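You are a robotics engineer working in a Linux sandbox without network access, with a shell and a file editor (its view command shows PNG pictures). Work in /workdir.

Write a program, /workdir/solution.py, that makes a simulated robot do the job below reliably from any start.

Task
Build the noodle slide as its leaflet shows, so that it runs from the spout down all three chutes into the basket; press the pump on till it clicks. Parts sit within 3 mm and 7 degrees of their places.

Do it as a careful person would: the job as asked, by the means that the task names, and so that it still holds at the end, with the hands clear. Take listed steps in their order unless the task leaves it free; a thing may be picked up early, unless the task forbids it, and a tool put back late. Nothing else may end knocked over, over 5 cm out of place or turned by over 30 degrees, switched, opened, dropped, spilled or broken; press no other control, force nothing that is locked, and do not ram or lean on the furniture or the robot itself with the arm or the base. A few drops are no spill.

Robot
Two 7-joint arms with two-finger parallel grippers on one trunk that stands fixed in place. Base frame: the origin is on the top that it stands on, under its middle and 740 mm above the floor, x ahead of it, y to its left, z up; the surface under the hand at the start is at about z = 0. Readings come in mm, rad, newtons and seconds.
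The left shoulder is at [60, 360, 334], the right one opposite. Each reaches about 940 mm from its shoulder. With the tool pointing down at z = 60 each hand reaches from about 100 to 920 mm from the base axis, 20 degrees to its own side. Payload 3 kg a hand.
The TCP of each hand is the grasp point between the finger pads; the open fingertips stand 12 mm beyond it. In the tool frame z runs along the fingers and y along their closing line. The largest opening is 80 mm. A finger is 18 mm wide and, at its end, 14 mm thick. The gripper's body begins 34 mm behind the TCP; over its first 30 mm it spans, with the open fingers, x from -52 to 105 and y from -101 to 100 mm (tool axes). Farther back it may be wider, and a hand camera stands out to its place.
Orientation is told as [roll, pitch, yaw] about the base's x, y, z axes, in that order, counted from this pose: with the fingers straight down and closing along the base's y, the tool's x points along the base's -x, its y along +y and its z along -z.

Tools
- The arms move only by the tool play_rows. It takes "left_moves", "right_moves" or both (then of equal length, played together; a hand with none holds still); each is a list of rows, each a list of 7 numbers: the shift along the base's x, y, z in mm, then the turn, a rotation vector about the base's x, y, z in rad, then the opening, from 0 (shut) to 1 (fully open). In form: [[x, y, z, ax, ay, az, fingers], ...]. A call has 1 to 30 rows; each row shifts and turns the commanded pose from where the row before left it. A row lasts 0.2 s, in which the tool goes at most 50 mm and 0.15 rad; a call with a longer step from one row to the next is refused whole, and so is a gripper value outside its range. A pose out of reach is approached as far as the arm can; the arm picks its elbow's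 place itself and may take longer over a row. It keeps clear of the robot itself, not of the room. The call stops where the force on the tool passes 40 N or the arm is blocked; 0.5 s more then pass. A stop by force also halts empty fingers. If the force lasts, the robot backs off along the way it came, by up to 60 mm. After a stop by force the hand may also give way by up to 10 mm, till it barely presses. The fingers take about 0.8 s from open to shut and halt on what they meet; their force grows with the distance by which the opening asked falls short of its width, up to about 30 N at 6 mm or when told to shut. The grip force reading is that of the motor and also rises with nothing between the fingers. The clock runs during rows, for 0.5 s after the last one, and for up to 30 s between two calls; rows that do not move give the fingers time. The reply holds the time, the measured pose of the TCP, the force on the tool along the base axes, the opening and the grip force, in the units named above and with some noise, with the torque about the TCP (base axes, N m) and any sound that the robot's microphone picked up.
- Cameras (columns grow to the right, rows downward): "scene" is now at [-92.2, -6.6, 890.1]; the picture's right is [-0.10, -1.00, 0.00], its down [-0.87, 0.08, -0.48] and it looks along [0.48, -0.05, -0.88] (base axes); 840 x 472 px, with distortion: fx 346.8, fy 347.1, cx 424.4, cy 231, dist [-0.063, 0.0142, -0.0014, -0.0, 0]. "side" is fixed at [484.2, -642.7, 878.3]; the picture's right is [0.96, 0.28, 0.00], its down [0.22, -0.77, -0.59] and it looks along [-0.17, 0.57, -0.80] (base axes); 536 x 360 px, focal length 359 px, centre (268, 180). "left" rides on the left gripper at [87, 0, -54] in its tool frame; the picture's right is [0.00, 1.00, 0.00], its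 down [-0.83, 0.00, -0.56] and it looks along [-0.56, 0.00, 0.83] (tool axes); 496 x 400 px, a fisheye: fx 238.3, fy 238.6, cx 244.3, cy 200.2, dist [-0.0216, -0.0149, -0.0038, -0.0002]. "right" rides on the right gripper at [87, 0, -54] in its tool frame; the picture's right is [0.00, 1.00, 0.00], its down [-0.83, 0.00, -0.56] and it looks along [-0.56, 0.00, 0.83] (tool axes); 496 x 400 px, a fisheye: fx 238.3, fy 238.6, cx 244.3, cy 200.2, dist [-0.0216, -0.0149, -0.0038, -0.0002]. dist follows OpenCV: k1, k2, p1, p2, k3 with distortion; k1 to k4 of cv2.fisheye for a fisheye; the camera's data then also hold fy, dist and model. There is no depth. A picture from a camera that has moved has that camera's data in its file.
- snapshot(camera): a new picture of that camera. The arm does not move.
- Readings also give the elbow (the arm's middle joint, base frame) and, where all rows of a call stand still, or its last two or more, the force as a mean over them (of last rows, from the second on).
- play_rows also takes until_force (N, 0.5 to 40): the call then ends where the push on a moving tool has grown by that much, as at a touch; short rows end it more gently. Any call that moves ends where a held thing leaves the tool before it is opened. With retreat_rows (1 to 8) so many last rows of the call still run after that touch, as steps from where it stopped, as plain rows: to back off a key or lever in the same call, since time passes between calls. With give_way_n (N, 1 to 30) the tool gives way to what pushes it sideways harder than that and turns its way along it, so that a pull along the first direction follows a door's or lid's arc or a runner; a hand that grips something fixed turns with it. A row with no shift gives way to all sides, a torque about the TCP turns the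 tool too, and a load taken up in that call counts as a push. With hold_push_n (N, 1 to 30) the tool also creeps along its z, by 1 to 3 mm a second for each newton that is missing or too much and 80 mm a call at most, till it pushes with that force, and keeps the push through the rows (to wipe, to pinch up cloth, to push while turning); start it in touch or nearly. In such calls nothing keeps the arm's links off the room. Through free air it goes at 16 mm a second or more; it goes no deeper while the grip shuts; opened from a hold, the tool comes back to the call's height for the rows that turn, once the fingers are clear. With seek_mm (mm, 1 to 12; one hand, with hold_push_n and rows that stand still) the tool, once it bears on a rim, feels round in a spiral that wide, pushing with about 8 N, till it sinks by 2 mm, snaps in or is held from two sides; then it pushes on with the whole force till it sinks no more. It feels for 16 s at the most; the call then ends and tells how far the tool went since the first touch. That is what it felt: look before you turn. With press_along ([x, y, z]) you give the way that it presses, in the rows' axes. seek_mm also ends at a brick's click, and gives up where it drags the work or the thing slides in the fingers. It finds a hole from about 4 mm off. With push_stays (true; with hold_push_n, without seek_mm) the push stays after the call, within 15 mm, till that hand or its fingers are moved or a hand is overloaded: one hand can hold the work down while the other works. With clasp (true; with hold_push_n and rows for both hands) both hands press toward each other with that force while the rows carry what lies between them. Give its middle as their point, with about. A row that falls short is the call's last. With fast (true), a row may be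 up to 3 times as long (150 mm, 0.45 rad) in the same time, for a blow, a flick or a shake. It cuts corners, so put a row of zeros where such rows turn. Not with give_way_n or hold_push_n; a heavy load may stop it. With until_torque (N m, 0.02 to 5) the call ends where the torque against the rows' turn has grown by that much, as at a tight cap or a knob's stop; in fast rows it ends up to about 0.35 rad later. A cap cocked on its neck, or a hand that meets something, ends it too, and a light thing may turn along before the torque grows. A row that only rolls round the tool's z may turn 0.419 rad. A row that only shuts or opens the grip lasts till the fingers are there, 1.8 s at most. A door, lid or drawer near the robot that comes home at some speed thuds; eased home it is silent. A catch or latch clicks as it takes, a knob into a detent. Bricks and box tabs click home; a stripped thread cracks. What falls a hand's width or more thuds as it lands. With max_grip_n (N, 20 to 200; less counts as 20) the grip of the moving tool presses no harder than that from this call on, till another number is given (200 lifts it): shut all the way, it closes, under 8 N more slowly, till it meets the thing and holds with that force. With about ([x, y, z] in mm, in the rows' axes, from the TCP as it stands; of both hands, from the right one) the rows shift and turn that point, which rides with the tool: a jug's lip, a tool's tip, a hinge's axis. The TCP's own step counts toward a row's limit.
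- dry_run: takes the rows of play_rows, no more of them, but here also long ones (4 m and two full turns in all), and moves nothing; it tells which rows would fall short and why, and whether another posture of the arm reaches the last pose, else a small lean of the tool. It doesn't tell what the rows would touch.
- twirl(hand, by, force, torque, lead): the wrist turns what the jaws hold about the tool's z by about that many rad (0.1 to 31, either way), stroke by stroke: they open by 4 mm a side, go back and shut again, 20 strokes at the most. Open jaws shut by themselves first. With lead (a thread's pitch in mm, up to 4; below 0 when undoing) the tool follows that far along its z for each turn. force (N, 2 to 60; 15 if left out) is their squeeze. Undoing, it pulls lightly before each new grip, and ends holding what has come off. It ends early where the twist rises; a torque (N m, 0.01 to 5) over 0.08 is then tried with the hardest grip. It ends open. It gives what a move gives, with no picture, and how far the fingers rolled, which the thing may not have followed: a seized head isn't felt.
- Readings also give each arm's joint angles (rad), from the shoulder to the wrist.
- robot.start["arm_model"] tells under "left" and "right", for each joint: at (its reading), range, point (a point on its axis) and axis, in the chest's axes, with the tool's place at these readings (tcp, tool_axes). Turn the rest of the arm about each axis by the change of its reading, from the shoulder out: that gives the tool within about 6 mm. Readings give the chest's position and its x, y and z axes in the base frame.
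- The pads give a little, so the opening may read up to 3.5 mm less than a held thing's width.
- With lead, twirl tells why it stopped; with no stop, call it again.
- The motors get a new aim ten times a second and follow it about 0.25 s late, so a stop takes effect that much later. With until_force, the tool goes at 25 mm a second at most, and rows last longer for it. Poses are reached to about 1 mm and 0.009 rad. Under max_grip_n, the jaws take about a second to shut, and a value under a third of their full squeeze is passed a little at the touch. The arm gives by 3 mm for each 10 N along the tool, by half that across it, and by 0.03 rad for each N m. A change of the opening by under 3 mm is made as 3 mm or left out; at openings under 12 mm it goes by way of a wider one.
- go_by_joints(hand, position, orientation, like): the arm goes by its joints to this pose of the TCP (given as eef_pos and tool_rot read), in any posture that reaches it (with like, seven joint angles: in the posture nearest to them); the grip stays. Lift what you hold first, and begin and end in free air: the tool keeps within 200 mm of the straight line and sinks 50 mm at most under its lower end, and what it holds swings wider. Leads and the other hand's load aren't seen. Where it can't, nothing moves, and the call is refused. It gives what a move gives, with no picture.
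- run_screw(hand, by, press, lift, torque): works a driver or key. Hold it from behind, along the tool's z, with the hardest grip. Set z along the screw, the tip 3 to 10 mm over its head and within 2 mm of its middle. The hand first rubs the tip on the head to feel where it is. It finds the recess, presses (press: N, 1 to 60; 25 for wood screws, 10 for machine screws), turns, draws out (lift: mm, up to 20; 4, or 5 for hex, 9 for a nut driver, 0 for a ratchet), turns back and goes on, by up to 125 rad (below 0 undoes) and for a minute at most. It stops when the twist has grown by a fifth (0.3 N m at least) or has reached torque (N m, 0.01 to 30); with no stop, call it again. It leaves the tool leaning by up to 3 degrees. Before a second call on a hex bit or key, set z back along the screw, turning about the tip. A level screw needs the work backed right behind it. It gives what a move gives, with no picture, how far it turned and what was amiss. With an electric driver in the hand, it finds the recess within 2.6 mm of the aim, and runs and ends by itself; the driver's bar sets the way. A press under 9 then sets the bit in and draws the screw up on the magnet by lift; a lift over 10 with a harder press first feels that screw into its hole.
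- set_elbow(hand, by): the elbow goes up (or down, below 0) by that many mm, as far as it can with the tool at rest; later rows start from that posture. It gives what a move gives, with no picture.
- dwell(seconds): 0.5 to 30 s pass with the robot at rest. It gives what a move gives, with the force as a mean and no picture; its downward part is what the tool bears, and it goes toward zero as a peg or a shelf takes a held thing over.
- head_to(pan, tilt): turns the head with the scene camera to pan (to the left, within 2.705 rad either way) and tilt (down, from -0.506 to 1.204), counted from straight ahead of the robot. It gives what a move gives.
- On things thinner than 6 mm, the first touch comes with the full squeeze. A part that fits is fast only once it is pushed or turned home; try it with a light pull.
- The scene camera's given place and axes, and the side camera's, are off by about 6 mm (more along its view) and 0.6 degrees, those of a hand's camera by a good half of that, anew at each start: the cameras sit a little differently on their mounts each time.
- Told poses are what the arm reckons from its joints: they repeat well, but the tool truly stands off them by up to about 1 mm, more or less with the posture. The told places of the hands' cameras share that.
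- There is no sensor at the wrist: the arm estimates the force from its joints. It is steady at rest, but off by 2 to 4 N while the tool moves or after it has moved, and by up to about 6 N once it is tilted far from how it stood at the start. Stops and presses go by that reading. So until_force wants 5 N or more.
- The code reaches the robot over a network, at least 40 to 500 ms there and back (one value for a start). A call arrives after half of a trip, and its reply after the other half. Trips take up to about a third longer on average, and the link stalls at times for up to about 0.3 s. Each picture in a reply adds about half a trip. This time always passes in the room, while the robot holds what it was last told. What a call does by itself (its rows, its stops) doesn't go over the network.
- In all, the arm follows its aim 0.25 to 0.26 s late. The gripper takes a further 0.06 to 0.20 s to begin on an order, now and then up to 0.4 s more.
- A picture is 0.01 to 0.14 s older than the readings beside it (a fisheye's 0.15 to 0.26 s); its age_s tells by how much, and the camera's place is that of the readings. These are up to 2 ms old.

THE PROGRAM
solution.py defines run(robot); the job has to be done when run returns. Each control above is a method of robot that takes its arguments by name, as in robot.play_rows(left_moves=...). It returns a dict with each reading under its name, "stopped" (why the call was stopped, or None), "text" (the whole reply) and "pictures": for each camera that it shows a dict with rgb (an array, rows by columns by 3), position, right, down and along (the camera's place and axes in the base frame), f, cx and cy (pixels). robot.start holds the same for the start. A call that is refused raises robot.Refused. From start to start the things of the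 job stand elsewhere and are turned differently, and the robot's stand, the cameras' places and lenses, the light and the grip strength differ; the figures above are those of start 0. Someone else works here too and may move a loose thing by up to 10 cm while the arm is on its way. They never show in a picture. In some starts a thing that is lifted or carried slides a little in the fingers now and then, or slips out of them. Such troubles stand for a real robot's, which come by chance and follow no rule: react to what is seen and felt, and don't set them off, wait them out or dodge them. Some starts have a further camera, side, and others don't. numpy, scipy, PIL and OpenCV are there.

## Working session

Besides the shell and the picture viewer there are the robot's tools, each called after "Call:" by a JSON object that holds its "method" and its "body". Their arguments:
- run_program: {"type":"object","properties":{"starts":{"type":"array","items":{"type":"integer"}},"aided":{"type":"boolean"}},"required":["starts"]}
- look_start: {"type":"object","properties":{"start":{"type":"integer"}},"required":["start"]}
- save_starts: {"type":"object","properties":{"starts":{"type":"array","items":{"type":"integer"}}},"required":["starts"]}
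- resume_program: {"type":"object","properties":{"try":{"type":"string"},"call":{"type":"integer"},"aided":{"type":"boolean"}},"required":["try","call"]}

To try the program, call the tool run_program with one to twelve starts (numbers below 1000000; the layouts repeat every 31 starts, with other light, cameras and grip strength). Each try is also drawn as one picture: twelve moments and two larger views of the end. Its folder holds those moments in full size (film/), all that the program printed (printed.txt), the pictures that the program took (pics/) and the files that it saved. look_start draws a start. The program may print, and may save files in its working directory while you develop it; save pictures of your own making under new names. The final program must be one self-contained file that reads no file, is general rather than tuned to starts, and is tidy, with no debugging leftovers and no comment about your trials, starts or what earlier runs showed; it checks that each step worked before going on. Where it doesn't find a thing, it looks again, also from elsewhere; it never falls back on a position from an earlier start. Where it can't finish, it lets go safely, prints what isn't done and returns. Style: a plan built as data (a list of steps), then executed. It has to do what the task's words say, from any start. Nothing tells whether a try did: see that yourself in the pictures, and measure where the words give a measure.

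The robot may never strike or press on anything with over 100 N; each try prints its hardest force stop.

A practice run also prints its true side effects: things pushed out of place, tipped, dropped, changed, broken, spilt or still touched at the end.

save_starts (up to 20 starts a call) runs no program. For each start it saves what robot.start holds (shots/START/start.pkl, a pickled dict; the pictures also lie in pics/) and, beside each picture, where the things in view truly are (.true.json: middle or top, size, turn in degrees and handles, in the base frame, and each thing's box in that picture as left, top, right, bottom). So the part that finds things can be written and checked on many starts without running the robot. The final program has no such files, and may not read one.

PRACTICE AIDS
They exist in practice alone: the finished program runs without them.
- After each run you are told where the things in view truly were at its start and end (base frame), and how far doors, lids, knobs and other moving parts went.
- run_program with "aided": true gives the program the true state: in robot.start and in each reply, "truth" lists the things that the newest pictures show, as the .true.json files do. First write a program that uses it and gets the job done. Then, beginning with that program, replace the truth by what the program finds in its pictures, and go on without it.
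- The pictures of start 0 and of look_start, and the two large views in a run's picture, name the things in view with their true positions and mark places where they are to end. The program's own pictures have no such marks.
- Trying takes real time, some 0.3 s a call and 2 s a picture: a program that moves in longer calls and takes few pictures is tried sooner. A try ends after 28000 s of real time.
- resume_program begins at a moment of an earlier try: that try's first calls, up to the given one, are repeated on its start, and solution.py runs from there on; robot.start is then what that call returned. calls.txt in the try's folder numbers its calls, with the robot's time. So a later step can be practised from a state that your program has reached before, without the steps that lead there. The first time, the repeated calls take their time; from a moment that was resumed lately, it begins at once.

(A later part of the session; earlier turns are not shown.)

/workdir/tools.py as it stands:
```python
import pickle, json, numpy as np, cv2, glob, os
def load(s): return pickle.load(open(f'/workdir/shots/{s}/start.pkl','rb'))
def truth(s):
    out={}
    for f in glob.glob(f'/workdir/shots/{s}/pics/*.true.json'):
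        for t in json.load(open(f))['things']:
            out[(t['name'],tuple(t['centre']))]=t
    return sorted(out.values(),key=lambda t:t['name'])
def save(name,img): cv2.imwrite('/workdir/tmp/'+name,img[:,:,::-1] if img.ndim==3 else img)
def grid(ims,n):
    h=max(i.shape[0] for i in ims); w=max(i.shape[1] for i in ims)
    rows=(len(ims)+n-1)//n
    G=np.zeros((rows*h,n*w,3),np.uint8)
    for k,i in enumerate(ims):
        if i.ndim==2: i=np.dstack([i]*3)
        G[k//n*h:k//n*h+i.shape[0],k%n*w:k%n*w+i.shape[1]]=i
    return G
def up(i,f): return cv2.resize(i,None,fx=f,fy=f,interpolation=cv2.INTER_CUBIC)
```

View /workdir/tmp/g0.png

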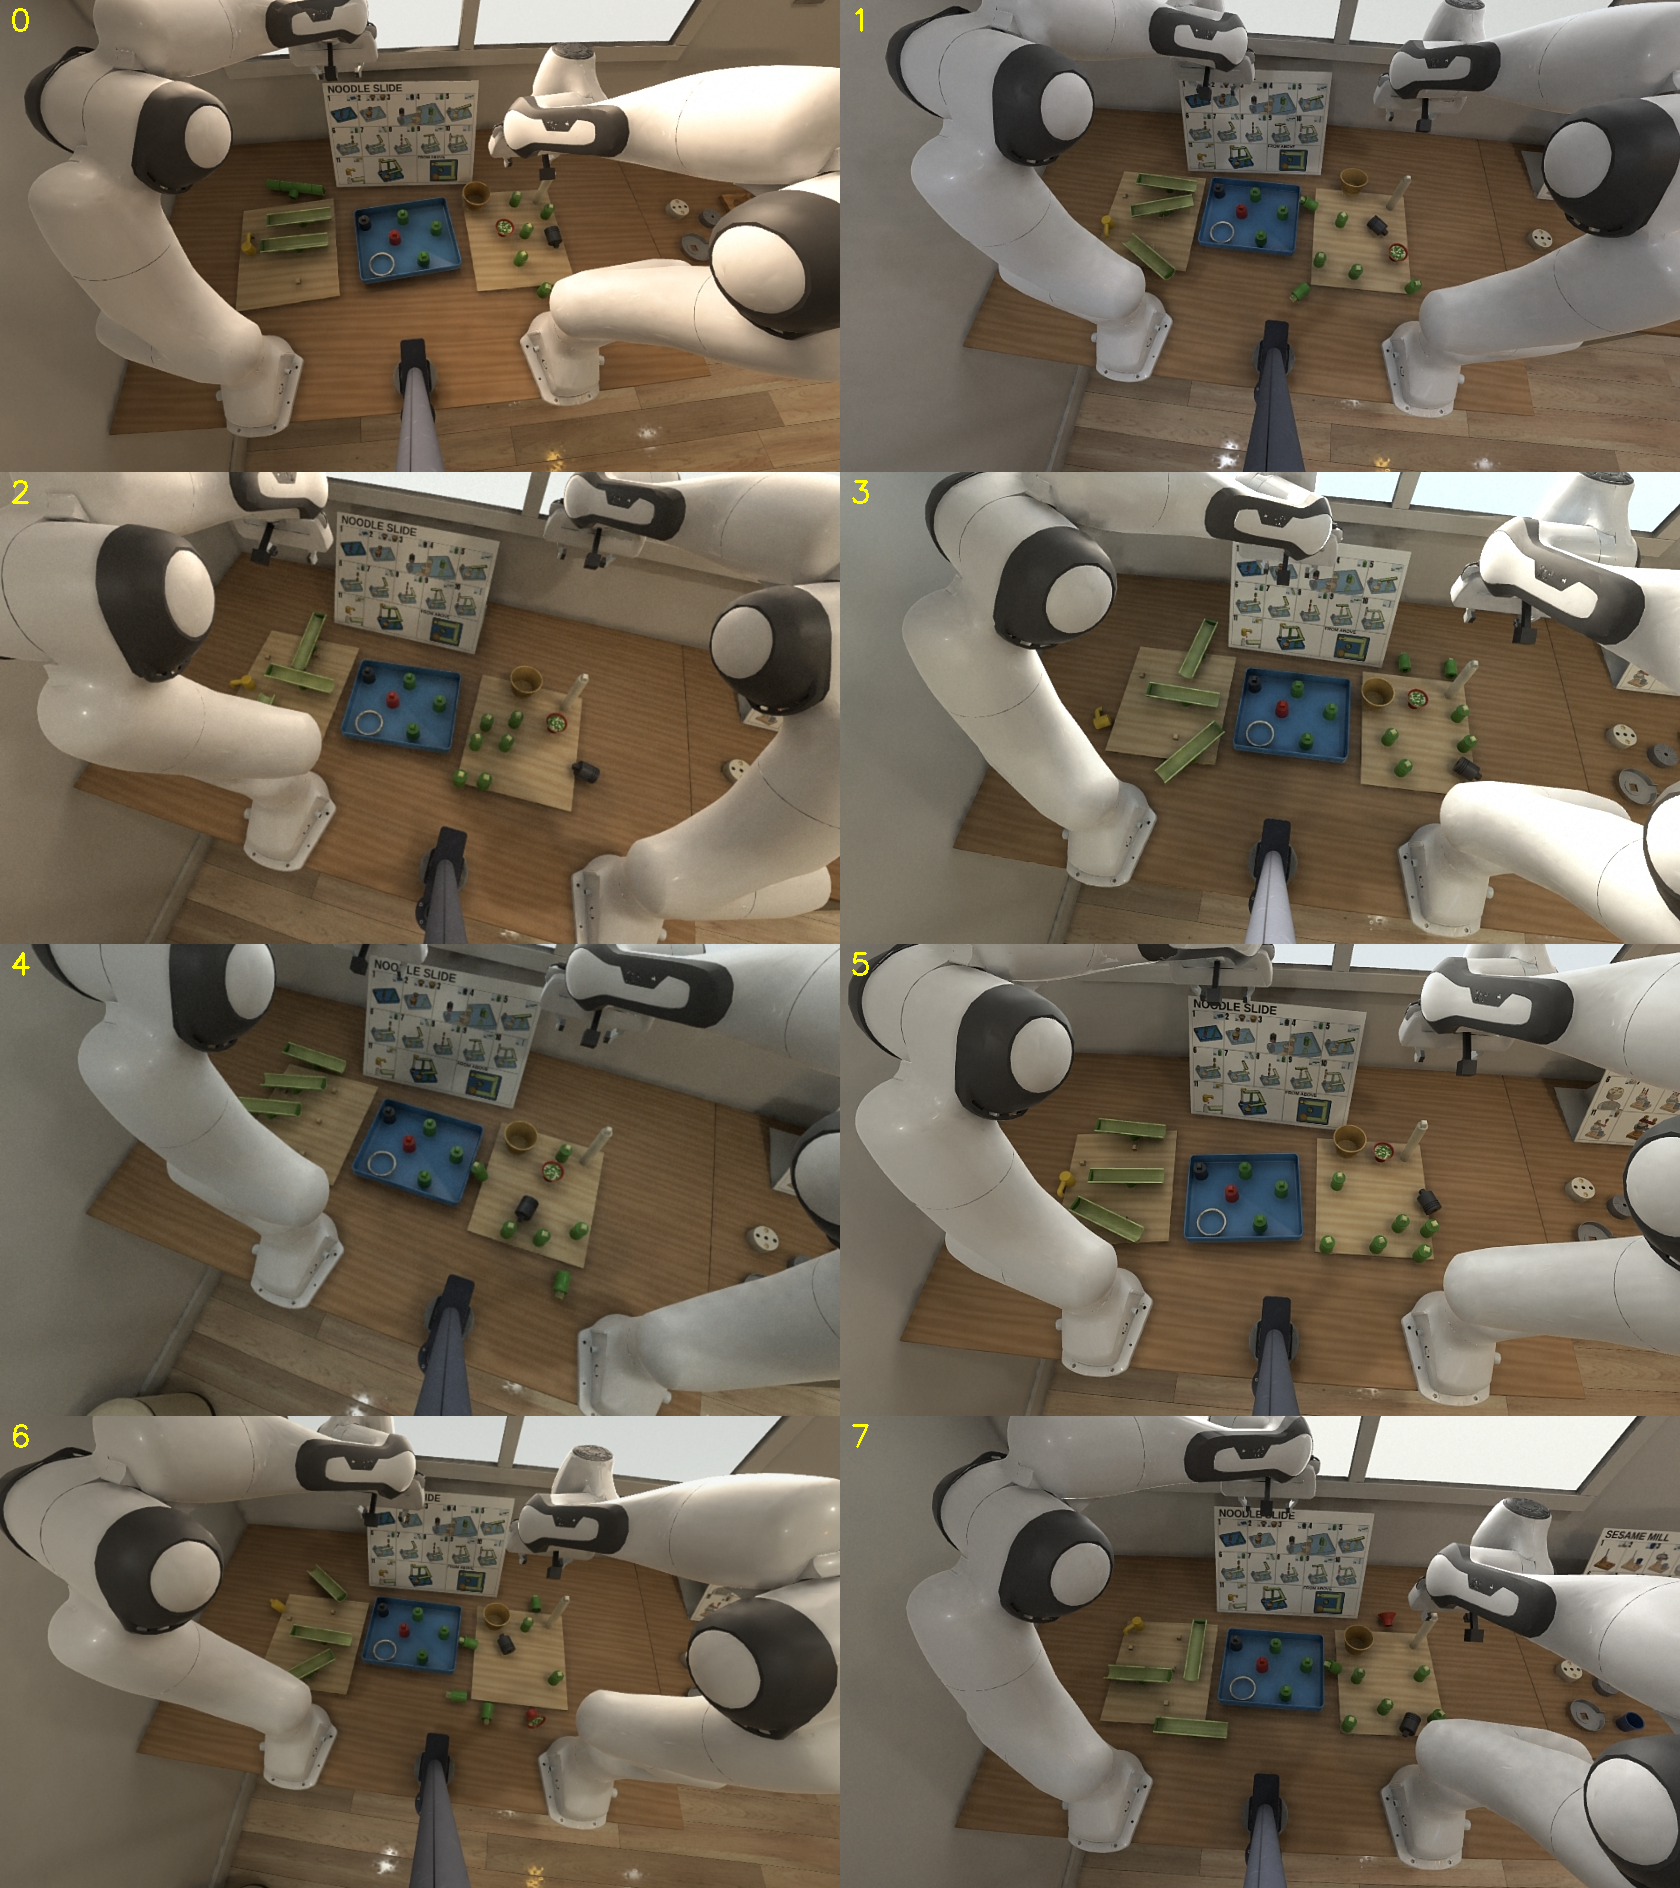

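```bash
cd /workdir; python3 -c "
from tools import *
import collections
by=collections.defaultdict(list)
for s in range(31):
    for t in truth(s):
        by[t['name']].append((s,t))
for n,l in by.items():
    print('==',n,len(l),l[0][1]['size'], set(k for _,t in l for k in t))
    if n in ('noodle slide basin','bamboo joint','bamboo chute','noodle basket','spring onion dish','riser pipe','water spout','water pump') or 'board' in n:
        cur=None;line=''
        for s,t in l:
            c=t['centre']
            if s!=cur:
                line+=('\n' if n in('bamboo joint','bamboo chute') or s%5==0 else ' | ')+f'{s}:';cur=s
            line+=f' ({c[0]:.0f},{c[1]:.0f},{c[2]:.0f} y{t[\"yaw\"]:.0f} t{t[\"tilt\"]})'
        print(line)
"
```

```text
== bamboo chute 93 [176.0, 40.0, 49.0] {'box', 'size', 'yaw', 'tilt', 'foot_top_z', 'name', 'centre'}

0: (559,322,17 y73 t80) (364,299,32 y-85 t0) (445,293,32 y-83 t0)
1: (220,359,32 y57 t0) (375,358,32 y-69 t0) (455,366,32 y-90 t0)
2: (194,520,32 y7 t0) (344,471,32 y-88 t0) (466,496,32 y-177 t0)
3: (213,214,32 y140 t0) (355,266,32 y-90 t0) (502,256,32 y169 t0)
4: (523,559,24 y-90 t0) (331,594,32 y99 t0) (424,569,32 y101 t0)
5: (229,399,32 y-110 t0) (342,378,32 y-83 t0) (479,401,32 y-90 t0)
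6: (213,388,32 y127 t0) (324,370,32 y-91 t0) (519,409,24 y50 t0)
7: (186,188,24 y-90 t0) (319,345,32 y87 t0) (404,205,32 y180 t0)
8: (193,502,24 y165 t0) (350,448,32 y-89 t0) (529,490,30 y-26 t14)
9: (217,420,32 y-42 t0) (360,436,32 y-92 t0) (460,432,32 y-92 t0)
10: (178,491,26 y19 t13) (367,465,32 y74 t0) (452,484,32 y-95 t0)
11: (207,434,32 y-13 t0) (341,374,32 y-92 t0) (490,474,32 y-76 t0)
12: (227,349,32 y64 t0) (545,485,17 y102 t80) (400,365,32 y-28 t0)
13: (220,465,32 y90 t0) (321,381,32 y-94 t0) (444,367,32 y161 t0)
14: (312,343,32 y-93 t0) (384,540,30 y-92 t23) (455,366,32 y-90 t0)
15: (213,186,32 y9 t0) (369,364,32 y-76 t0) (522,330,24 y-99 t0)
16: (272,399,25 y27 t80) (224,222,32 y-27 t0) (502,385,32 y-98 t0)
17: (217,357,32 y80 t0) (327,323,32 y120 t0) (504,440,32 y68 t0)
18: (227,611,32 y-178 t0) (232,513,32 y-154 t0) (510,661,32 y-83 t0)
19: (183,526,32 y-155 t0) (323,563,32 y-88 t0) (432,508,32 y-74 t0)
20: (191,486,32 y150 t0) (339,400,32 y-95 t0) (488,470,32 y-8 t0)
21: (216,377,25 y-130 t80) (349,263,32 y-91 t0) (503,271,32 y9 t0)
22: (238,255,32 y-134 t0) (366,266,32 y-92 t0) (539,266,25 y-178 t5)
23: (160,489,20 y134 t73) (344,530,32 y-114 t0) (395,389,32 y1 t0)
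24: (226,450,32 y30 t0) (232,611,32 y-152 t0) (466,530,32 y5 t0)
25: (220,481,32 y-114 t0) (396,382,32 y-22 t0) (480,566,32 y-84 t0)
26: (140,484,29 y6 t22) (311,425,32 y-88 t0) (444,434,32 y-87 t0)
27: (227,475,32 y-89 t0) (353,390,32 y-89 t0) (453,391,32 y-89 t0)
28: (194,575,32 y-106 t0) (322,424,32 y-92 t0) (466,486,32 y-26 t0)
29: (216,514,25 y51 t80) (326,397,32 y-89 t0) (461,371,32 y-93 t0)
30: (190,157,32 y-177 t0) (359,256,32 y-90 t0) (435,268,32 y-87 t0)
== bamboo joint 186 [30.0, 30.0, 56.0] {'box', 'size', 'yaw', 'tilt', 'foot_top_z', 'name', 'centre'}

0: (414,-419,36 y-106 t0) (274,-307,36 y21 t0) (183,-354,28 y161 t0) (464,-335,36 y-18 t0) (163,-421,15 y101 t90) (356,-342,36 y-159 t0)
1: (264,-99,36 y-99 t0) (240,-195,36 y-90 t0) (171,-51,15 y47 t90) (442,-57,27 y176 t60) (393,-156,36 y131 t0) (214,-346,36 y-168 t0)
2: (202,13,36 y-95 t0) (358,-18,36 y-20 t0) (385,-86,36 y-72 t0) (210,-42,36 y-5 t0) (317,-74,36 y-117 t0) (301,-4,36 y-154 t0)
3: (242,-273,36 y-143 t0) (322,-428,36 y25 t0) (316,-243,36 y34 t0) (553,-290,15 y-86 t90) (402,-419,36 y-74 t0) (551,-415,15 y88 t90)
4: (224,-67,36 y94 t0) (230,-141,36 y93 t0) (457,-148,36 y-101 t0) (273,-218,36 y94 t0) (343,36,32 y69 t24) (146,-208,15 y-89 t90)
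5: (205,-315,36 y-16 t0) (219,-218,36 y19 t0) (373,-130,36 y88 t0) (265,-338,36 y-68 t0) (211,-104,36 y-70 t0) (273,-272,36 y-15 t0)
6: (447,-231,36 y174 t0) (202,-38,15 y179 t90) (542,-266,15 y92 t90) (283,-311,36 y15 t0) (367,-57,25 y-180 t68) (161,-126,15 y-94 t90)
7: (218,-197,36 y-18 t0) (365,-403,36 y114 t0) (243,-419,36 y-143 t0) (376,-161,30 y162 t45) (351,-230,36 y168 t0) (266,-292,36 y86 t0)
8: (239,-51,36 y-179 t0) (362,-4,36 y13 t0) (238,-198,36 y-52 t0) (349,-109,36 y-111 t0) (311,37,32 y-167 t22) (302,-231,36 y43 t0)
9: (163,-268,15 y-98 t90) (273,-5,27 y67 t58) (252,-84,36 y-40 t0) (250,-277,36 y83 t0) (546,-246,15 y-89 t90) (303,-178,36 y-60 t0)
10: (551,-215,15 y95 t90) (219,-243,36 y80 t0) (230,-78,36 y65 t0) (310,-25,36 y-90 t0) (329,-280,15 y-178 t90) (299,-152,36 y103 t0)
11: (239,-292,36 y21 t0) (463,-224,36 y-139 t0) (351,-114,36 y-74 t0) (369,-199,36 y19 t0) (352,-321,36 y5 t0) (400,-320,36 y163 t0)
12: (232,-191,36 y-107 t0) (331,-184,36 y-139 t0) (456,-234,36 y-4 t0) (339,-126,36 y-157 t0) (212,-315,36 y7 t0) (504,-227,36 y72 t0)
13: (238,-49,15 y21 t90) (160,-120,15 y80 t90) (377,-297,36 y-9 t0) (310,-100,36 y-27 t0) (258,-327,36 y-89 t0) (552,-301,15 y-86 t90)
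14: (354,-173,36 y142 t0) (292,-319,36 y-139 t0) (193,-302,36 y-147 t0) (497,-273,36 y-31 t0) (358,-66,27 y40 t58) (368,-245,36 y-137 t0)
15: (165,-240,15 y86 t90) (404,-431,36 y-30 t0) (241,-263,36 y99 t0) (398,-316,36 y107 t0) (503,-186,36 y50 t0) (260,-327,36 y-147 t0)
16: (362,-186,36 y117 t0) (381,-271,36 y-1 t0) (216,-395,36 y5 t0) (306,-362,36 y-54 t0) (292,-282,36 y54 t0) (248,-207,36 y140 t0)
17: (284,-109,36 y-26 t0) (372,-325,36 y-45 t0) (247,-247,36 y111 t0) (159,-271,15 y-93 t90) (494,-93,36 y57 t0) (158,-123,15 y-86 t90)
18: (160,71,15 y-91 t90) (349,30,36 y167 t0) (504,-181,15 y-179 t90) (227,-13,36 y110 t0) (324,-138,36 y-17 t0) (402,-95,36 y-179 t0)
19: (179,-168,15 y-46 t90) (170,-21,15 y-89 t90) (153,43,15 y84 t90) (283,84,36 y103 t0) (299,-57,36 y-174 t0) (372,9,36 y21 t0)
20: (279,-65,28 y79 t0) (326,-177,36 y-81 t0) (202,-313,36 y85 t0) (217,-146,36 y142 t0) (466,-227,36 y-162 t0) (294,-320,36 y179 t0)
21: (159,-277,15 y87 t90) (373,-405,36 y40 t0) (450,-312,36 y-70 t0) (240,-435,36 y-158 t0) (398,-197,36 y32 t0) (477,-139,15 y11 t90)
22: (157,-263,15 y93 t90) (376,-489,15 y176 t90) (247,-412,36 y87 t0) (494,-241,36 y157 t0) (243,-187,36 y-11 t0) (288,-323,36 y-64 t0)
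23: (166,-56,15 y-90 t90) (151,-208,15 y88 t90) (231,-158,36 y81 t0) (386,-218,36 y139 t0) (481,-156,36 y127 t0) (546,-251,15 y-91 t90)
24: (159,-134,15 y90 t90) (161,-276,15 y127 t90) (449,-132,36 y140 t0) (165,-181,15 y-95 t90) (383,41,28 y5 t57) (547,-236,15 y-91 t90)
25: (303,-124,36 y73 t0) (171,5,15 y-96 t90) (323,-187,36 y55 t0) (333,-295,36 y-154 t0) (246,-163,36 y10 t0) (555,-198,15 y-90 t90)
26: (171,-186,36 y-139 t0) (202,-287,36 y164 t0) (271,-274,36 y-17 t0) (152,-243,36 y-18 t0) (187,-33,36 y65 t0) (323,-283,36 y-8 t0)
27: (372,-57,27 y12 t59) (491,-212,36 y20 t0) (334,-234,36 y-2 t0) (347,-133,36 y163 t0) (267,-214,36 y108 t0) (232,-332,36 y-62 t0)
28: (207,-85,36 y-154 t0) (210,-238,36 y58 t0) (162,-178,15 y-84 t90) (371,-6,36 y-34 t0) (274,-213,36 y96 t0) (272,-143,36 y-157 t0)
29: (221,-290,36 y169 t0) (314,-326,36 y68 t0) (481,-217,36 y-104 t0) (438,-127,36 y164 t0) (348,-159,36 y-86 t0) (245,-210,36 y-14 t0)
30: (270,-427,36 y166 t0) (208,-159,15 y175 t90) (199,-392,36 y-127 t0) (206,-450,36 y160 t0) (369,-262,36 y63 t0) (220,-322,36 y-60 t0)
== bamboo joint board 5 [270.0, 310.0, 22.0] {'box', 'size', 'yaw', 'tilt', 'foot_top_z', 'name', 'centre'}

0: (355,-315,11 y-90 t0) | 6: (355,-215,11 y-90 t0) | 7: (355,-315,11 y-90 t0) | 28: (355,-115,11 y-90 t0) | 29: (346,-221,11 y-85 t0)
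== noodle basket 31 [82.0, 82.0, 50.0] {'box', 'size', 'yaw', 'tilt', 'foot_top_z', 'name', 'centre'}

0: (477,-216,33 y-14 t0) | 1: (522,-188,31 y-61 t13) | 2: (492,-91,33 y169 t0) | 3: (422,-208,33 y102 t0) | 4: (455,-35,33 y-90 t0)
5: (481,-157,33 y2 t0) | 6: (455,-135,33 y-90 t0) | 7: (455,-235,33 y-90 t0) | 8: (480,-17,33 y-95 t0) | 9: (527,-152,30 y82 t11)
10: (455,-35,33 y-90 t0) | 11: (477,-124,33 y-98 t0) | 12: (455,-135,33 y-90 t0) | 13: (444,-113,33 y30 t0) | 14: (449,-149,33 y-91 t0)
15: (400,-234,33 y-91 t0) | 16: (506,-290,33 y-140 t0) | 17: (399,-139,33 y-86 t0) | 18: (317,-46,33 y7 t0) | 19: (455,65,33 y-90 t0)
20: (455,-135,33 y-90 t0) | 21: (313,-215,33 y4 t0) | 22: (394,-217,33 y-115 t0) | 23: (465,-31,33 y-2 t0) | 24: (455,-35,33 y-90 t0)
25: (466,-75,33 y171 t0) | 26: (430,-92,33 y171 t0) | 27: (322,-337,33 y-82 t0) | 28: (509,-81,33 y175 t0) | 29: (189,-134,33 y-75 t0)
30: (444,-257,33 y-93 t0)
== noodle slide basin 31 [270.0, 220.0, 50.0] {'box', 'size', 'yaw', 'tilt', 'foot_top_z', 'name', 'centre'}

0: (367,-2,25 y-85 t0) | 1: (388,103,25 y-91 t0) | 2: (357,196,25 y-84 t0) | 3: (355,-10,25 y-90 t0) | 4: (355,190,25 y-90 t0)
5: (323,93,25 y-85 t0) | 6: (378,106,25 y-91 t0) | 7: (369,-5,25 y-92 t0) | 8: (360,195,25 y-88 t0) | 9: (339,153,25 y89 t0)
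10: (380,173,25 y-173 t0) | 11: (366,94,25 y-88 t0) | 12: (367,74,25 y-91 t0) | 13: (363,100,25 y-85 t0) | 14: (350,95,25 y-88 t0)
15: (376,-31,25 y-4 t0) | 16: (390,-4,25 y-87 t0) | 17: (317,82,25 y13 t0) | 18: (388,282,25 y-88 t0) | 19: (329,259,25 y175 t0)
20: (312,100,25 y12 t0) | 21: (303,-14,25 y-93 t0) | 22: (343,-6,25 y-89 t0) | 23: (343,194,25 y-91 t0) | 24: (345,200,25 y-92 t0)
25: (321,135,25 y-12 t0) | 26: (291,150,25 y-91 t0) | 27: (349,105,25 y-91 t0) | 28: (373,175,25 y-91 t0) | 29: (375,86,25 y-92 t0)
30: (374,-28,25 y-90 t0)
== riser pipe 31 [24.0, 24.0, 154.0] {'box', 'size', 'yaw', 'tilt', 'foot_top_z', 'name', 'centre'}

0: (465,-405,85 y-90 t0) | 1: (465,-305,85 y-90 t0) | 2: (465,-205,85 y-90 t0) | 3: (465,-405,85 y-90 t0) | 4: (465,-205,85 y-90 t0)
5: (465,-305,85 y-90 t0) | 6: (465,-305,85 y-90 t0) | 7: (465,-405,85 y-90 t0) | 8: (465,-205,85 y-90 t0) | 9: (465,-255,85 y-90 t0)
10: (465,-205,85 y-90 t0) | 11: (457,-300,85 y-91 t0) | 12: (465,-305,85 y-90 t0) | 13: (465,-305,85 y-90 t0) | 14: (457,-319,85 y-91 t0)
15: (465,-405,85 y-90 t0) | 16: (465,-405,85 y-90 t0) | 17: (459,-304,85 y-91 t0) | 18: (465,-105,85 y-90 t0) | 19: (465,-105,85 y-90 t0)
20: (465,-305,85 y-90 t0) | 21: (465,-405,85 y-90 t0) | 22: (465,-405,85 y-90 t0) | 23: (464,-224,85 y-94 t0) | 24: (465,-205,85 y-90 t0)
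25: (465,-255,85 y-90 t0) | 26: (415,-255,85 y-90 t0) | 27: (465,-305,85 y-90 t0) | 28: (465,-205,85 y-90 t0) | 29: (464,-301,85 y-85 t0)
30: (445,-427,85 y-93 t0)
== spring onion dish 31 [54.0, 54.0, 34.0] {'box', 'size', 'yaw', 'tilt', 'foot_top_z', 'name', 'centre'}

0: (368,-280,25 y90 t0) | 1: (304,-308,25 y109 t0) | 2: (399,-183,25 y14 t0) | 3: (426,-311,25 y115 t0) | 4: (395,-130,25 y-90 t0)
5: (461,-243,25 y-95 t0) | 6: (167,-250,19 y-19 t69) | 7: (545,-337,19 y153 t69) | 8: (433,-125,25 y28 t0) | 9: (382,-142,25 y48 t0)
10: (426,-124,25 y-176 t0) | 11: (238,-197,25 y121 t0) | 12: (308,-247,25 y-86 t0) | 13: (395,-230,25 y-90 t0) | 14: (272,-132,25 y39 t0)
15: (213,-480,19 y63 t69) | 16: (395,-330,25 y-90 t0) | 17: (500,-220,25 y167 t0) | 18: (459,-25,25 y-101 t0) | 19: (452,-34,25 y-113 t0)
20: (301,-258,25 y-175 t0) | 21: (548,-338,19 y-104 t69) | 22: (458,-320,25 y156 t0) | 23: (349,-109,25 y54 t0) | 24: (308,-182,25 y102 t0)
25: (370,-72,25 y87 t0) | 26: (331,-102,25 y123 t0) | 27: (495,-132,25 y-98 t0) | 28: (258,-16,25 y100 t0) | 29: (352,-234,25 y100 t0)
30: (522,-380,17 y3 t0)
== water pump 31 [40.0, 40.0, 59.0] {'box', 'size', 'yaw', 'tilt', 'foot_top_z', 'name', 'centre'}

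0: (328,-416,28 y172 t90) | 1: (382,-263,28 y-155 t90) | 2: (299,-263,25 y-49 t78) | 3: (255,-427,28 y-117 t90) | 4: (281,-92,28 y158 t90)
5: (339,-342,28 y30 t90) | 6: (377,-167,28 y53 t90) | 7: (217,-347,28 y65 t90) | 8: (629,-204,20 y175 t90) | 9: (197,-175,28 y-151 t90)
10: (251,-2,28 y2 t90) | 11: (225,-120,28 y-169 t90) | 12: (342,-330,28 y-123 t90) | 13: (248,-212,28 y-6 t90) | 14: (252,-239,28 y103 t90)
15: (313,-420,28 y145 t90) | 16: (296,-429,28 y141 t90) | 17: (328,-230,28 y62 t90) | 18: (228,-132,28 y115 t90) | 19: (316,-137,28 y-57 t90)
20: (372,-80,28 y75 t90) | 21: (335,-329,28 y-36 t90) | 22: (398,-397,28 y-172 t90) | 23: (302,-255,28 y-59 t90) | 24: (416,-236,28 y-125 t90)
25: (396,-193,28 y-92 t90) | 26: (411,-192,28 y97 t90) | 27: (531,-294,20 y-78 t90) | 28: (408,-225,28 y-69 t90) | 29: (427,-240,28 y146 t90)
30: (376,-402,28 y154 t90)
== water spout 31 [64.0, 28.0, 36.0] {'box', 'size', 'yaw', 'tilt', 'foot_top_z', 'name', 'centre'}

0: (384,432,27 y4 t2) | 1: (297,506,26 y-166 t0) | 2: (296,622,26 y114 t0) | 3: (286,466,10 y30 t90) | 4: (166,496,16 y-153 t21)
5: (315,533,26 y174 t0) | 6: (430,558,17 y55 t25) | 7: (475,401,26 y136 t0) | 8: (438,643,26 y79 t0) | 9: (433,574,26 y-152 t0)
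10: (465,604,26 y-8 t0) | 11: (252,279,26 y8 t0) | 12: (234,483,26 y84 t0) | 13: (423,541,26 y70 t0) | 14: (453,500,26 y136 t0)
15: (257,405,26 y-27 t0) | 16: (460,234,26 y45 t0) | 17: (505,304,26 y-106 t0) | 18: (401,722,26 y25 t0) | 19: (460,712,26 y37 t0)
20: (352,527,26 y-169 t0) | 21: (268,243,26 y85 t0) | 22: (513,412,26 y30 t0) | 23: (477,590,26 y177 t0) | 24: (450,419,26 y-54 t0)
25: (391,542,27 y-32 t2) | 26: (308,571,26 y148 t0) | 27: (499,532,26 y48 t0) | 28: (297,629,26 y107 t0) | 29: (379,352,26 y-77 t0)
30: (430,425,26 y2 t0)
== noodle slide leaflet 24 [420.0, 193.0, 265.0] {'box', 'size', 'yaw', 'tilt', 'foot_top_z', 'name', 'centre'}
== chute board 2 [270.0, 310.0, 22.0] {'box', 'size', 'yaw', 'tilt', 'foot_top_z', 'name', 'centre'}
 | 2: (343,500,11 y-88 t0) | 8: (362,505,11 y-92 t0)
```

```bash
cd /workdir; python3 -c "
from tools import *
ims=[]
for s in range(31):
    d=load(s); P=d['pictures']['scene']; im=P['rgb']
    # top-down rectification
    xs=np.arange(760,50,-2.);ys=np.arange(850,-600,-2.)
    X,Y=np.meshgrid(xs,ys,indexing='ij')
    W=np.stack([X,Y,np.full_like(X,15)],-1)-P['position']
    a=W@P['right']/(W@P['along']);b=W@P['down']/(W@P['along'])
    r2=a*a+b*b;k=1+P['dist'][0]*r2+P['dist'][1]*r2*r2
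    o=cv2.remap(im,(a*k*P['f']+P['cx']).astype('f4'),(b*k*P['fy']+P['cy']).astype('f4'),cv2.INTER_CUBIC)
    cv2.putText(o,str(s),(10,30),0,1,(255,255,0),2)
    ims.append(o)
save('g8.png',grid(ims[8:20],2));save('g16.png',grid(ims[20:],2))
"
```

```text
(no output)
```

View /workdir/tmp/g8.png

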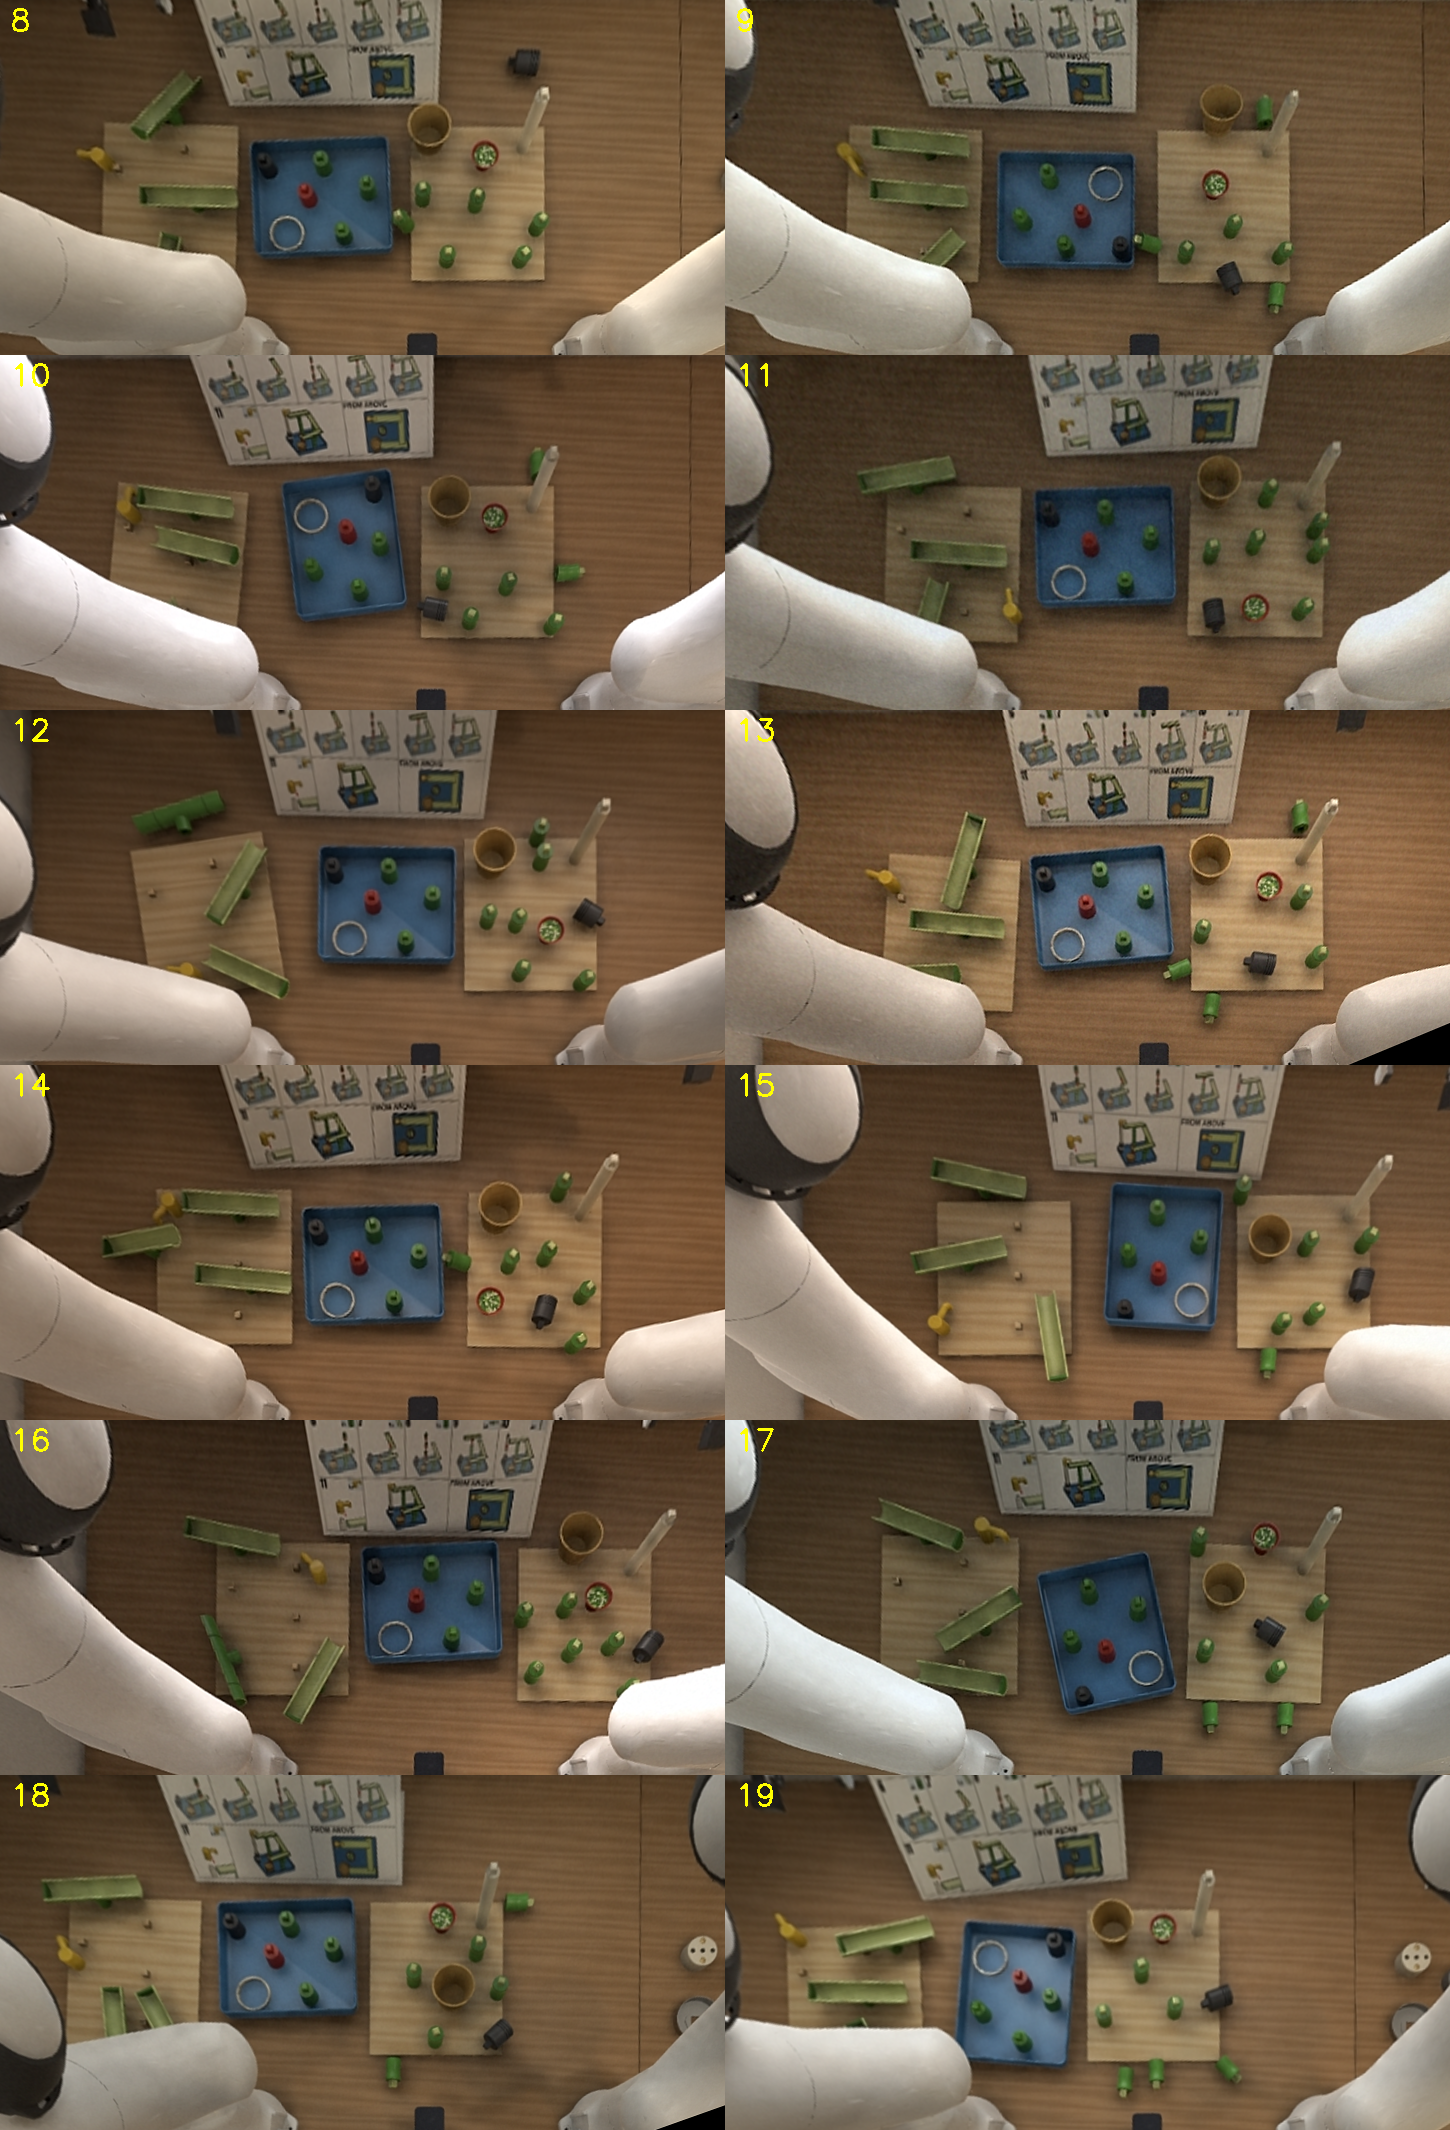

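View /workdir/tmp/g16.png

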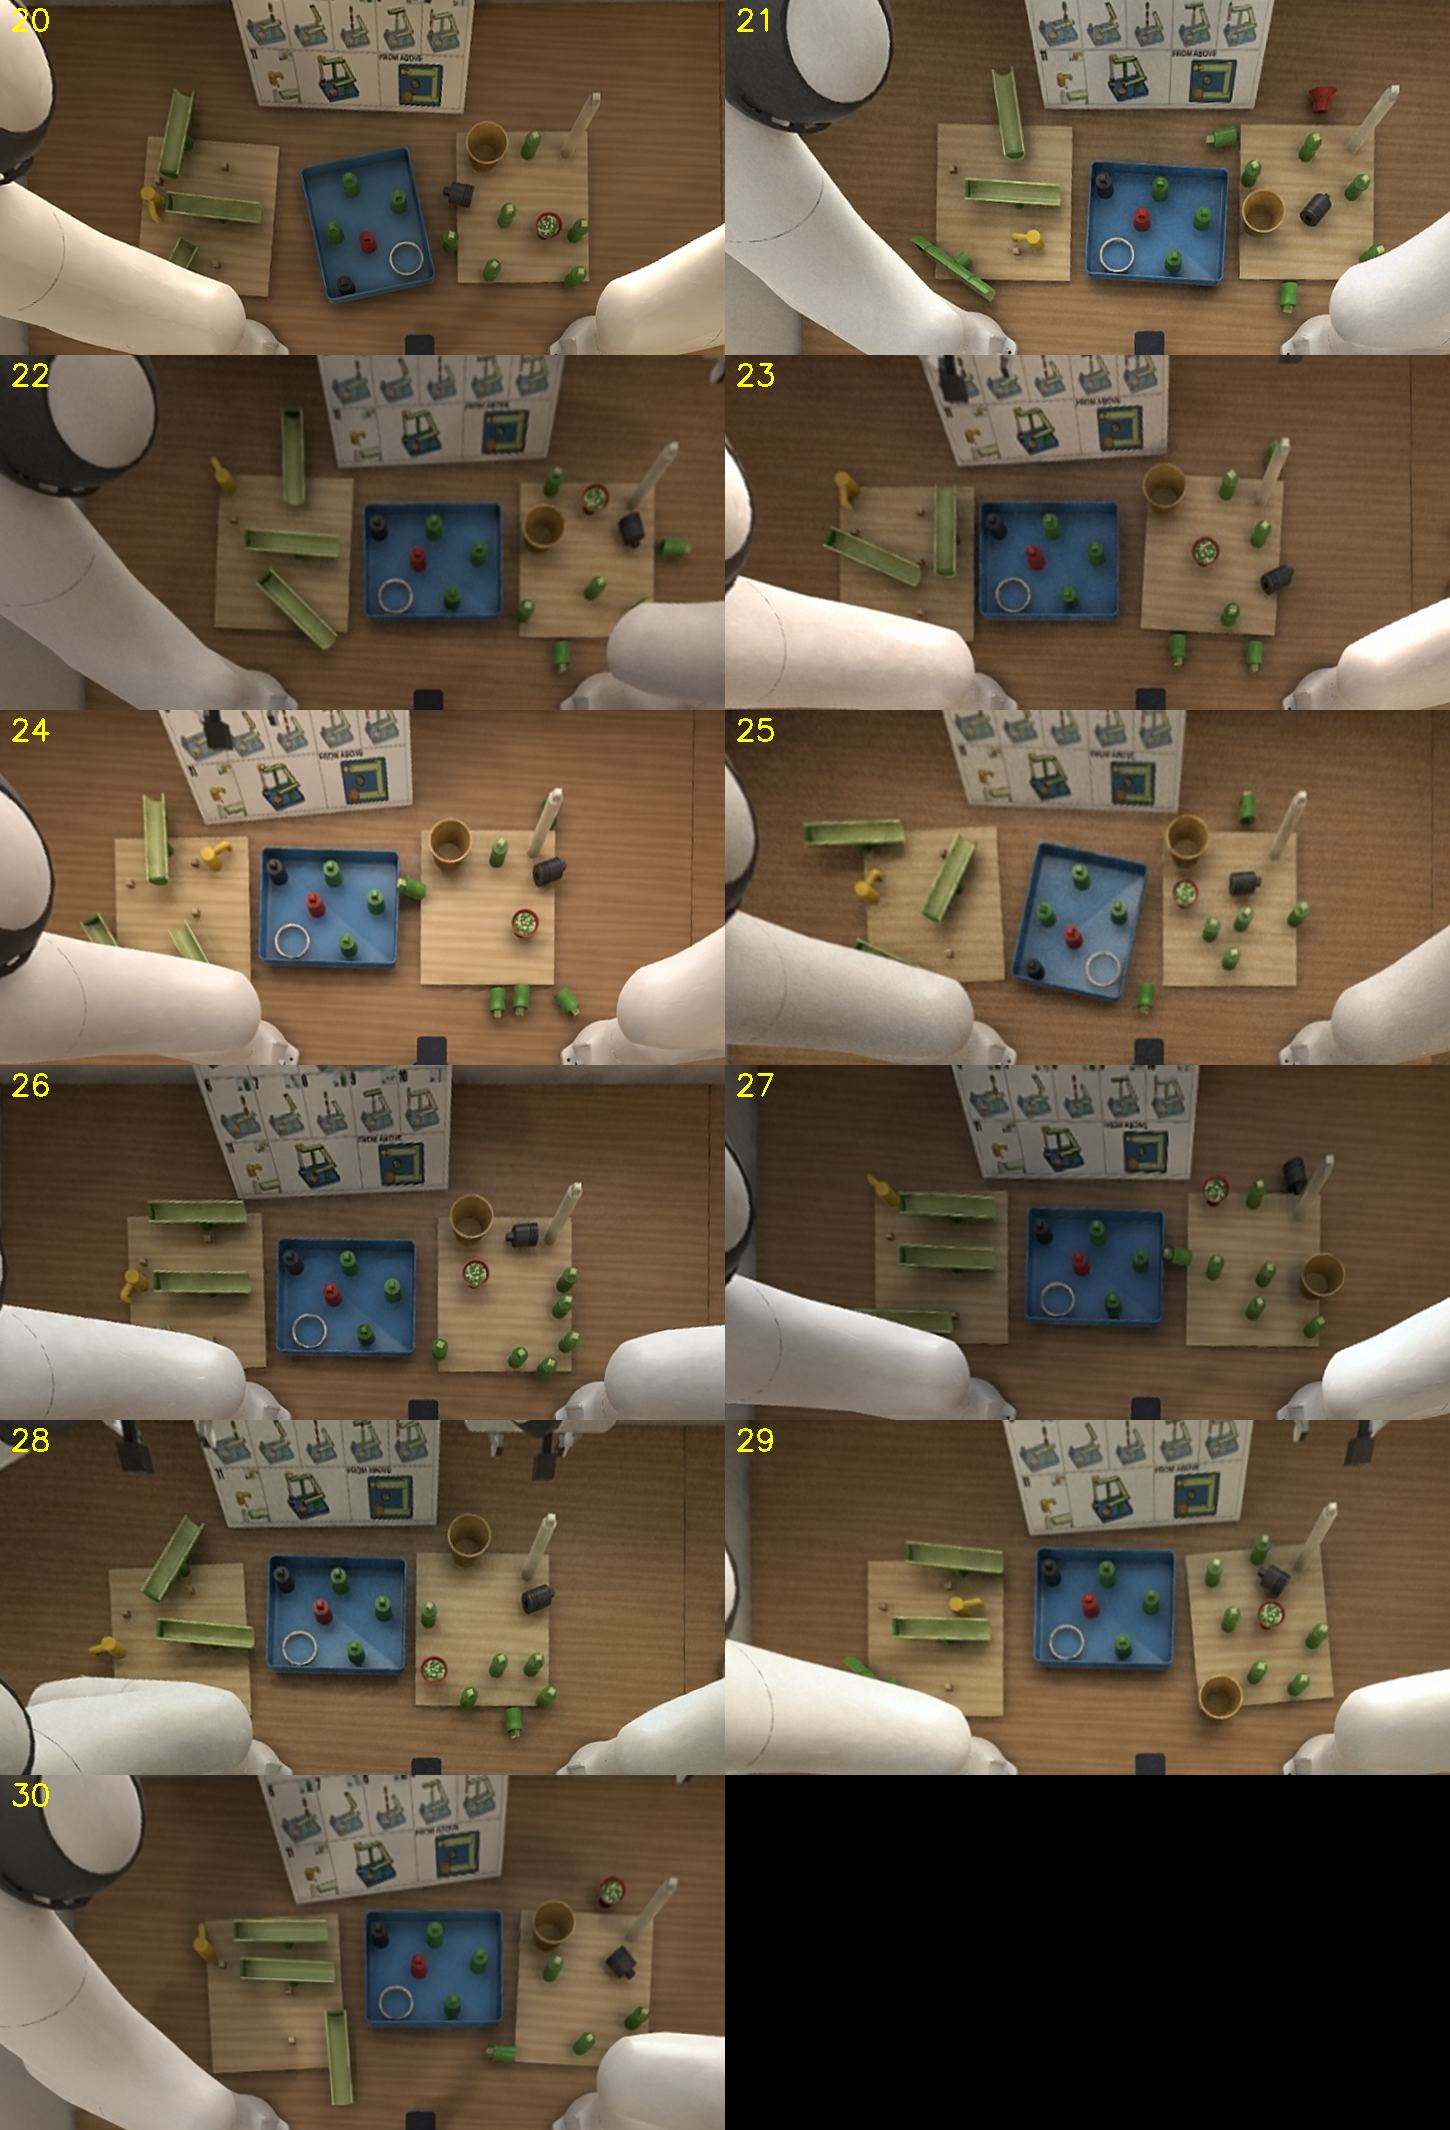

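```bash
cd /workdir; cat > explib.py <<'E'
import numpy as np, pickle, time
from scipy.spatial.transform import Rotation as Rot
R0=np.diag([-1.,1,-1])
def rpy2R(r): return Rot.from_euler('xyz',r).as_matrix()@R0
def Rz(a): return Rot.from_rotvec([0,0,a]).as_matrix()
def Ry(a): return Rot.from_rotvec([0,a,0]).as_matrix()
def Rx(a): return Rot.from_rotvec([a,0,0]).as_matrix()
d=np.radians
class X:
    def __init__(s,robot):
        s.r=robot; s.last=robot.start; s.g={h:min(1,robot.start[h+'_grip_width']/80) for h in('left','right')}; s.log=[]
    def pose(s,h): return np.array(s.last[h+'_eef_pos']),rpy2R(s.last[h+'_tool_rot'])
    def rows(s,h,rows,**k):
        s.last=s.r.play_rows(**{h+'_moves':[list(map(float,r)) for r in rows]},**k)
        return s.last
    def move(s,h,p,R=None,g=None,step=40,astep=.14,pad=1,**k):
        p0,Q=s.pose(h)
        if g is not None: s.g[h]=g
        rv=np.zeros(3) if R is None else Rot.from_matrix(R@Q.T).as_rotvec()
        dp=np.array(p)-p0
        n=int(max(1,np.ceil(np.linalg.norm(dp)/step),np.ceil(np.linalg.norm(rv)/astep)))
        rows=[[*(dp/n),*(rv/n),s.g[h]]]*n+[[0]*6+[s.g[h]]]*pad
        while rows:
            s.rows(h,rows[:30],**k); rows=rows[30:]
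            if s.last['stopped']: print('STOP',s.last['stopped']);break
        p1,Q1=s.pose(h)
        print(h,'t',s.last['time'],'to',np.round(p,1),'err',np.round(p1-p,1),0 if R is None else np.round(Rot.from_matrix(R@Q1.T).magnitude(),3),'F',s.last[h+'_wrist_force'],'w',s.last[h+'_grip_width'],list(s.last['pictures']))
    def snap(s,c,tag=''):
        r=s.r.snapshot(camera=c)
        s.log.append(dict(tag=tag,cam=c,pic=r['pictures'][c],truth=r.get('truth'),state={k:v for k,v in s.last.items() if k not in('pictures','truth')}))
        return r
    def look(s,h,target,dist,yaw=0,elev=90,tag=''):
        # camera looks at target from dist with given elevation
        R=Rz(d(yaw))@Ry(d(elev-56))@R0
        along=R@np.array([-.56,0,.83]);along/=np.linalg.norm(along)
        p=np.array(target)-along*dist-R@np.array([87,0,-54])
        s.move(h,p,R,pad=2); s.snap(h,tag)
    def done(s): pickle.dump(s.log,open('log.pkl','wb'))
E
cat > exp1.py <<'E'
def run(robot):
    x=X(robot)
    print(robot.start.get('truth'))
    x.move('left',[450,400,330],R0)
    print(x.last['text']); print(x.last.keys())
    x.move('right',[420,-200,330],R0)
    for z,xx in((200,700),(130,650),(60,600)):
        for y in (-130,-40,50,140):
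            x.look('right',[xx,y,z],210,0,45,'leaf')
    x.move('right',[420,-200,330],R0)
    r=x.snap('scene'); print(r['text'])
    x.done()
E
cat explib.py exp1.py > solution.py; python3 -c "
from tools import *
for s in (0,1,2,3):
  for t in truth(s):
    if 'leaf' in t['name']: print(s,t)
"
```

```text
1 {'name': 'noodle slide leaflet', 'centre': [644.0, 122.0, 133.0], 'size': [420.0, 193.0, 265.0], 'yaw': -86.0, 'tilt': 0, 'foot_top_z': [0.0, 265.0], 'box': [9, 87, 386, 338]}
3 {'name': 'noodle slide leaflet', 'centre': [633.0, -24.0, 133.0], 'size': [420.0, 193.0, 265.0], 'yaw': -92.0, 'tilt': 0, 'foot_top_z': [0.0, 265.0], 'box': [16, 108, 381, 343]}
```

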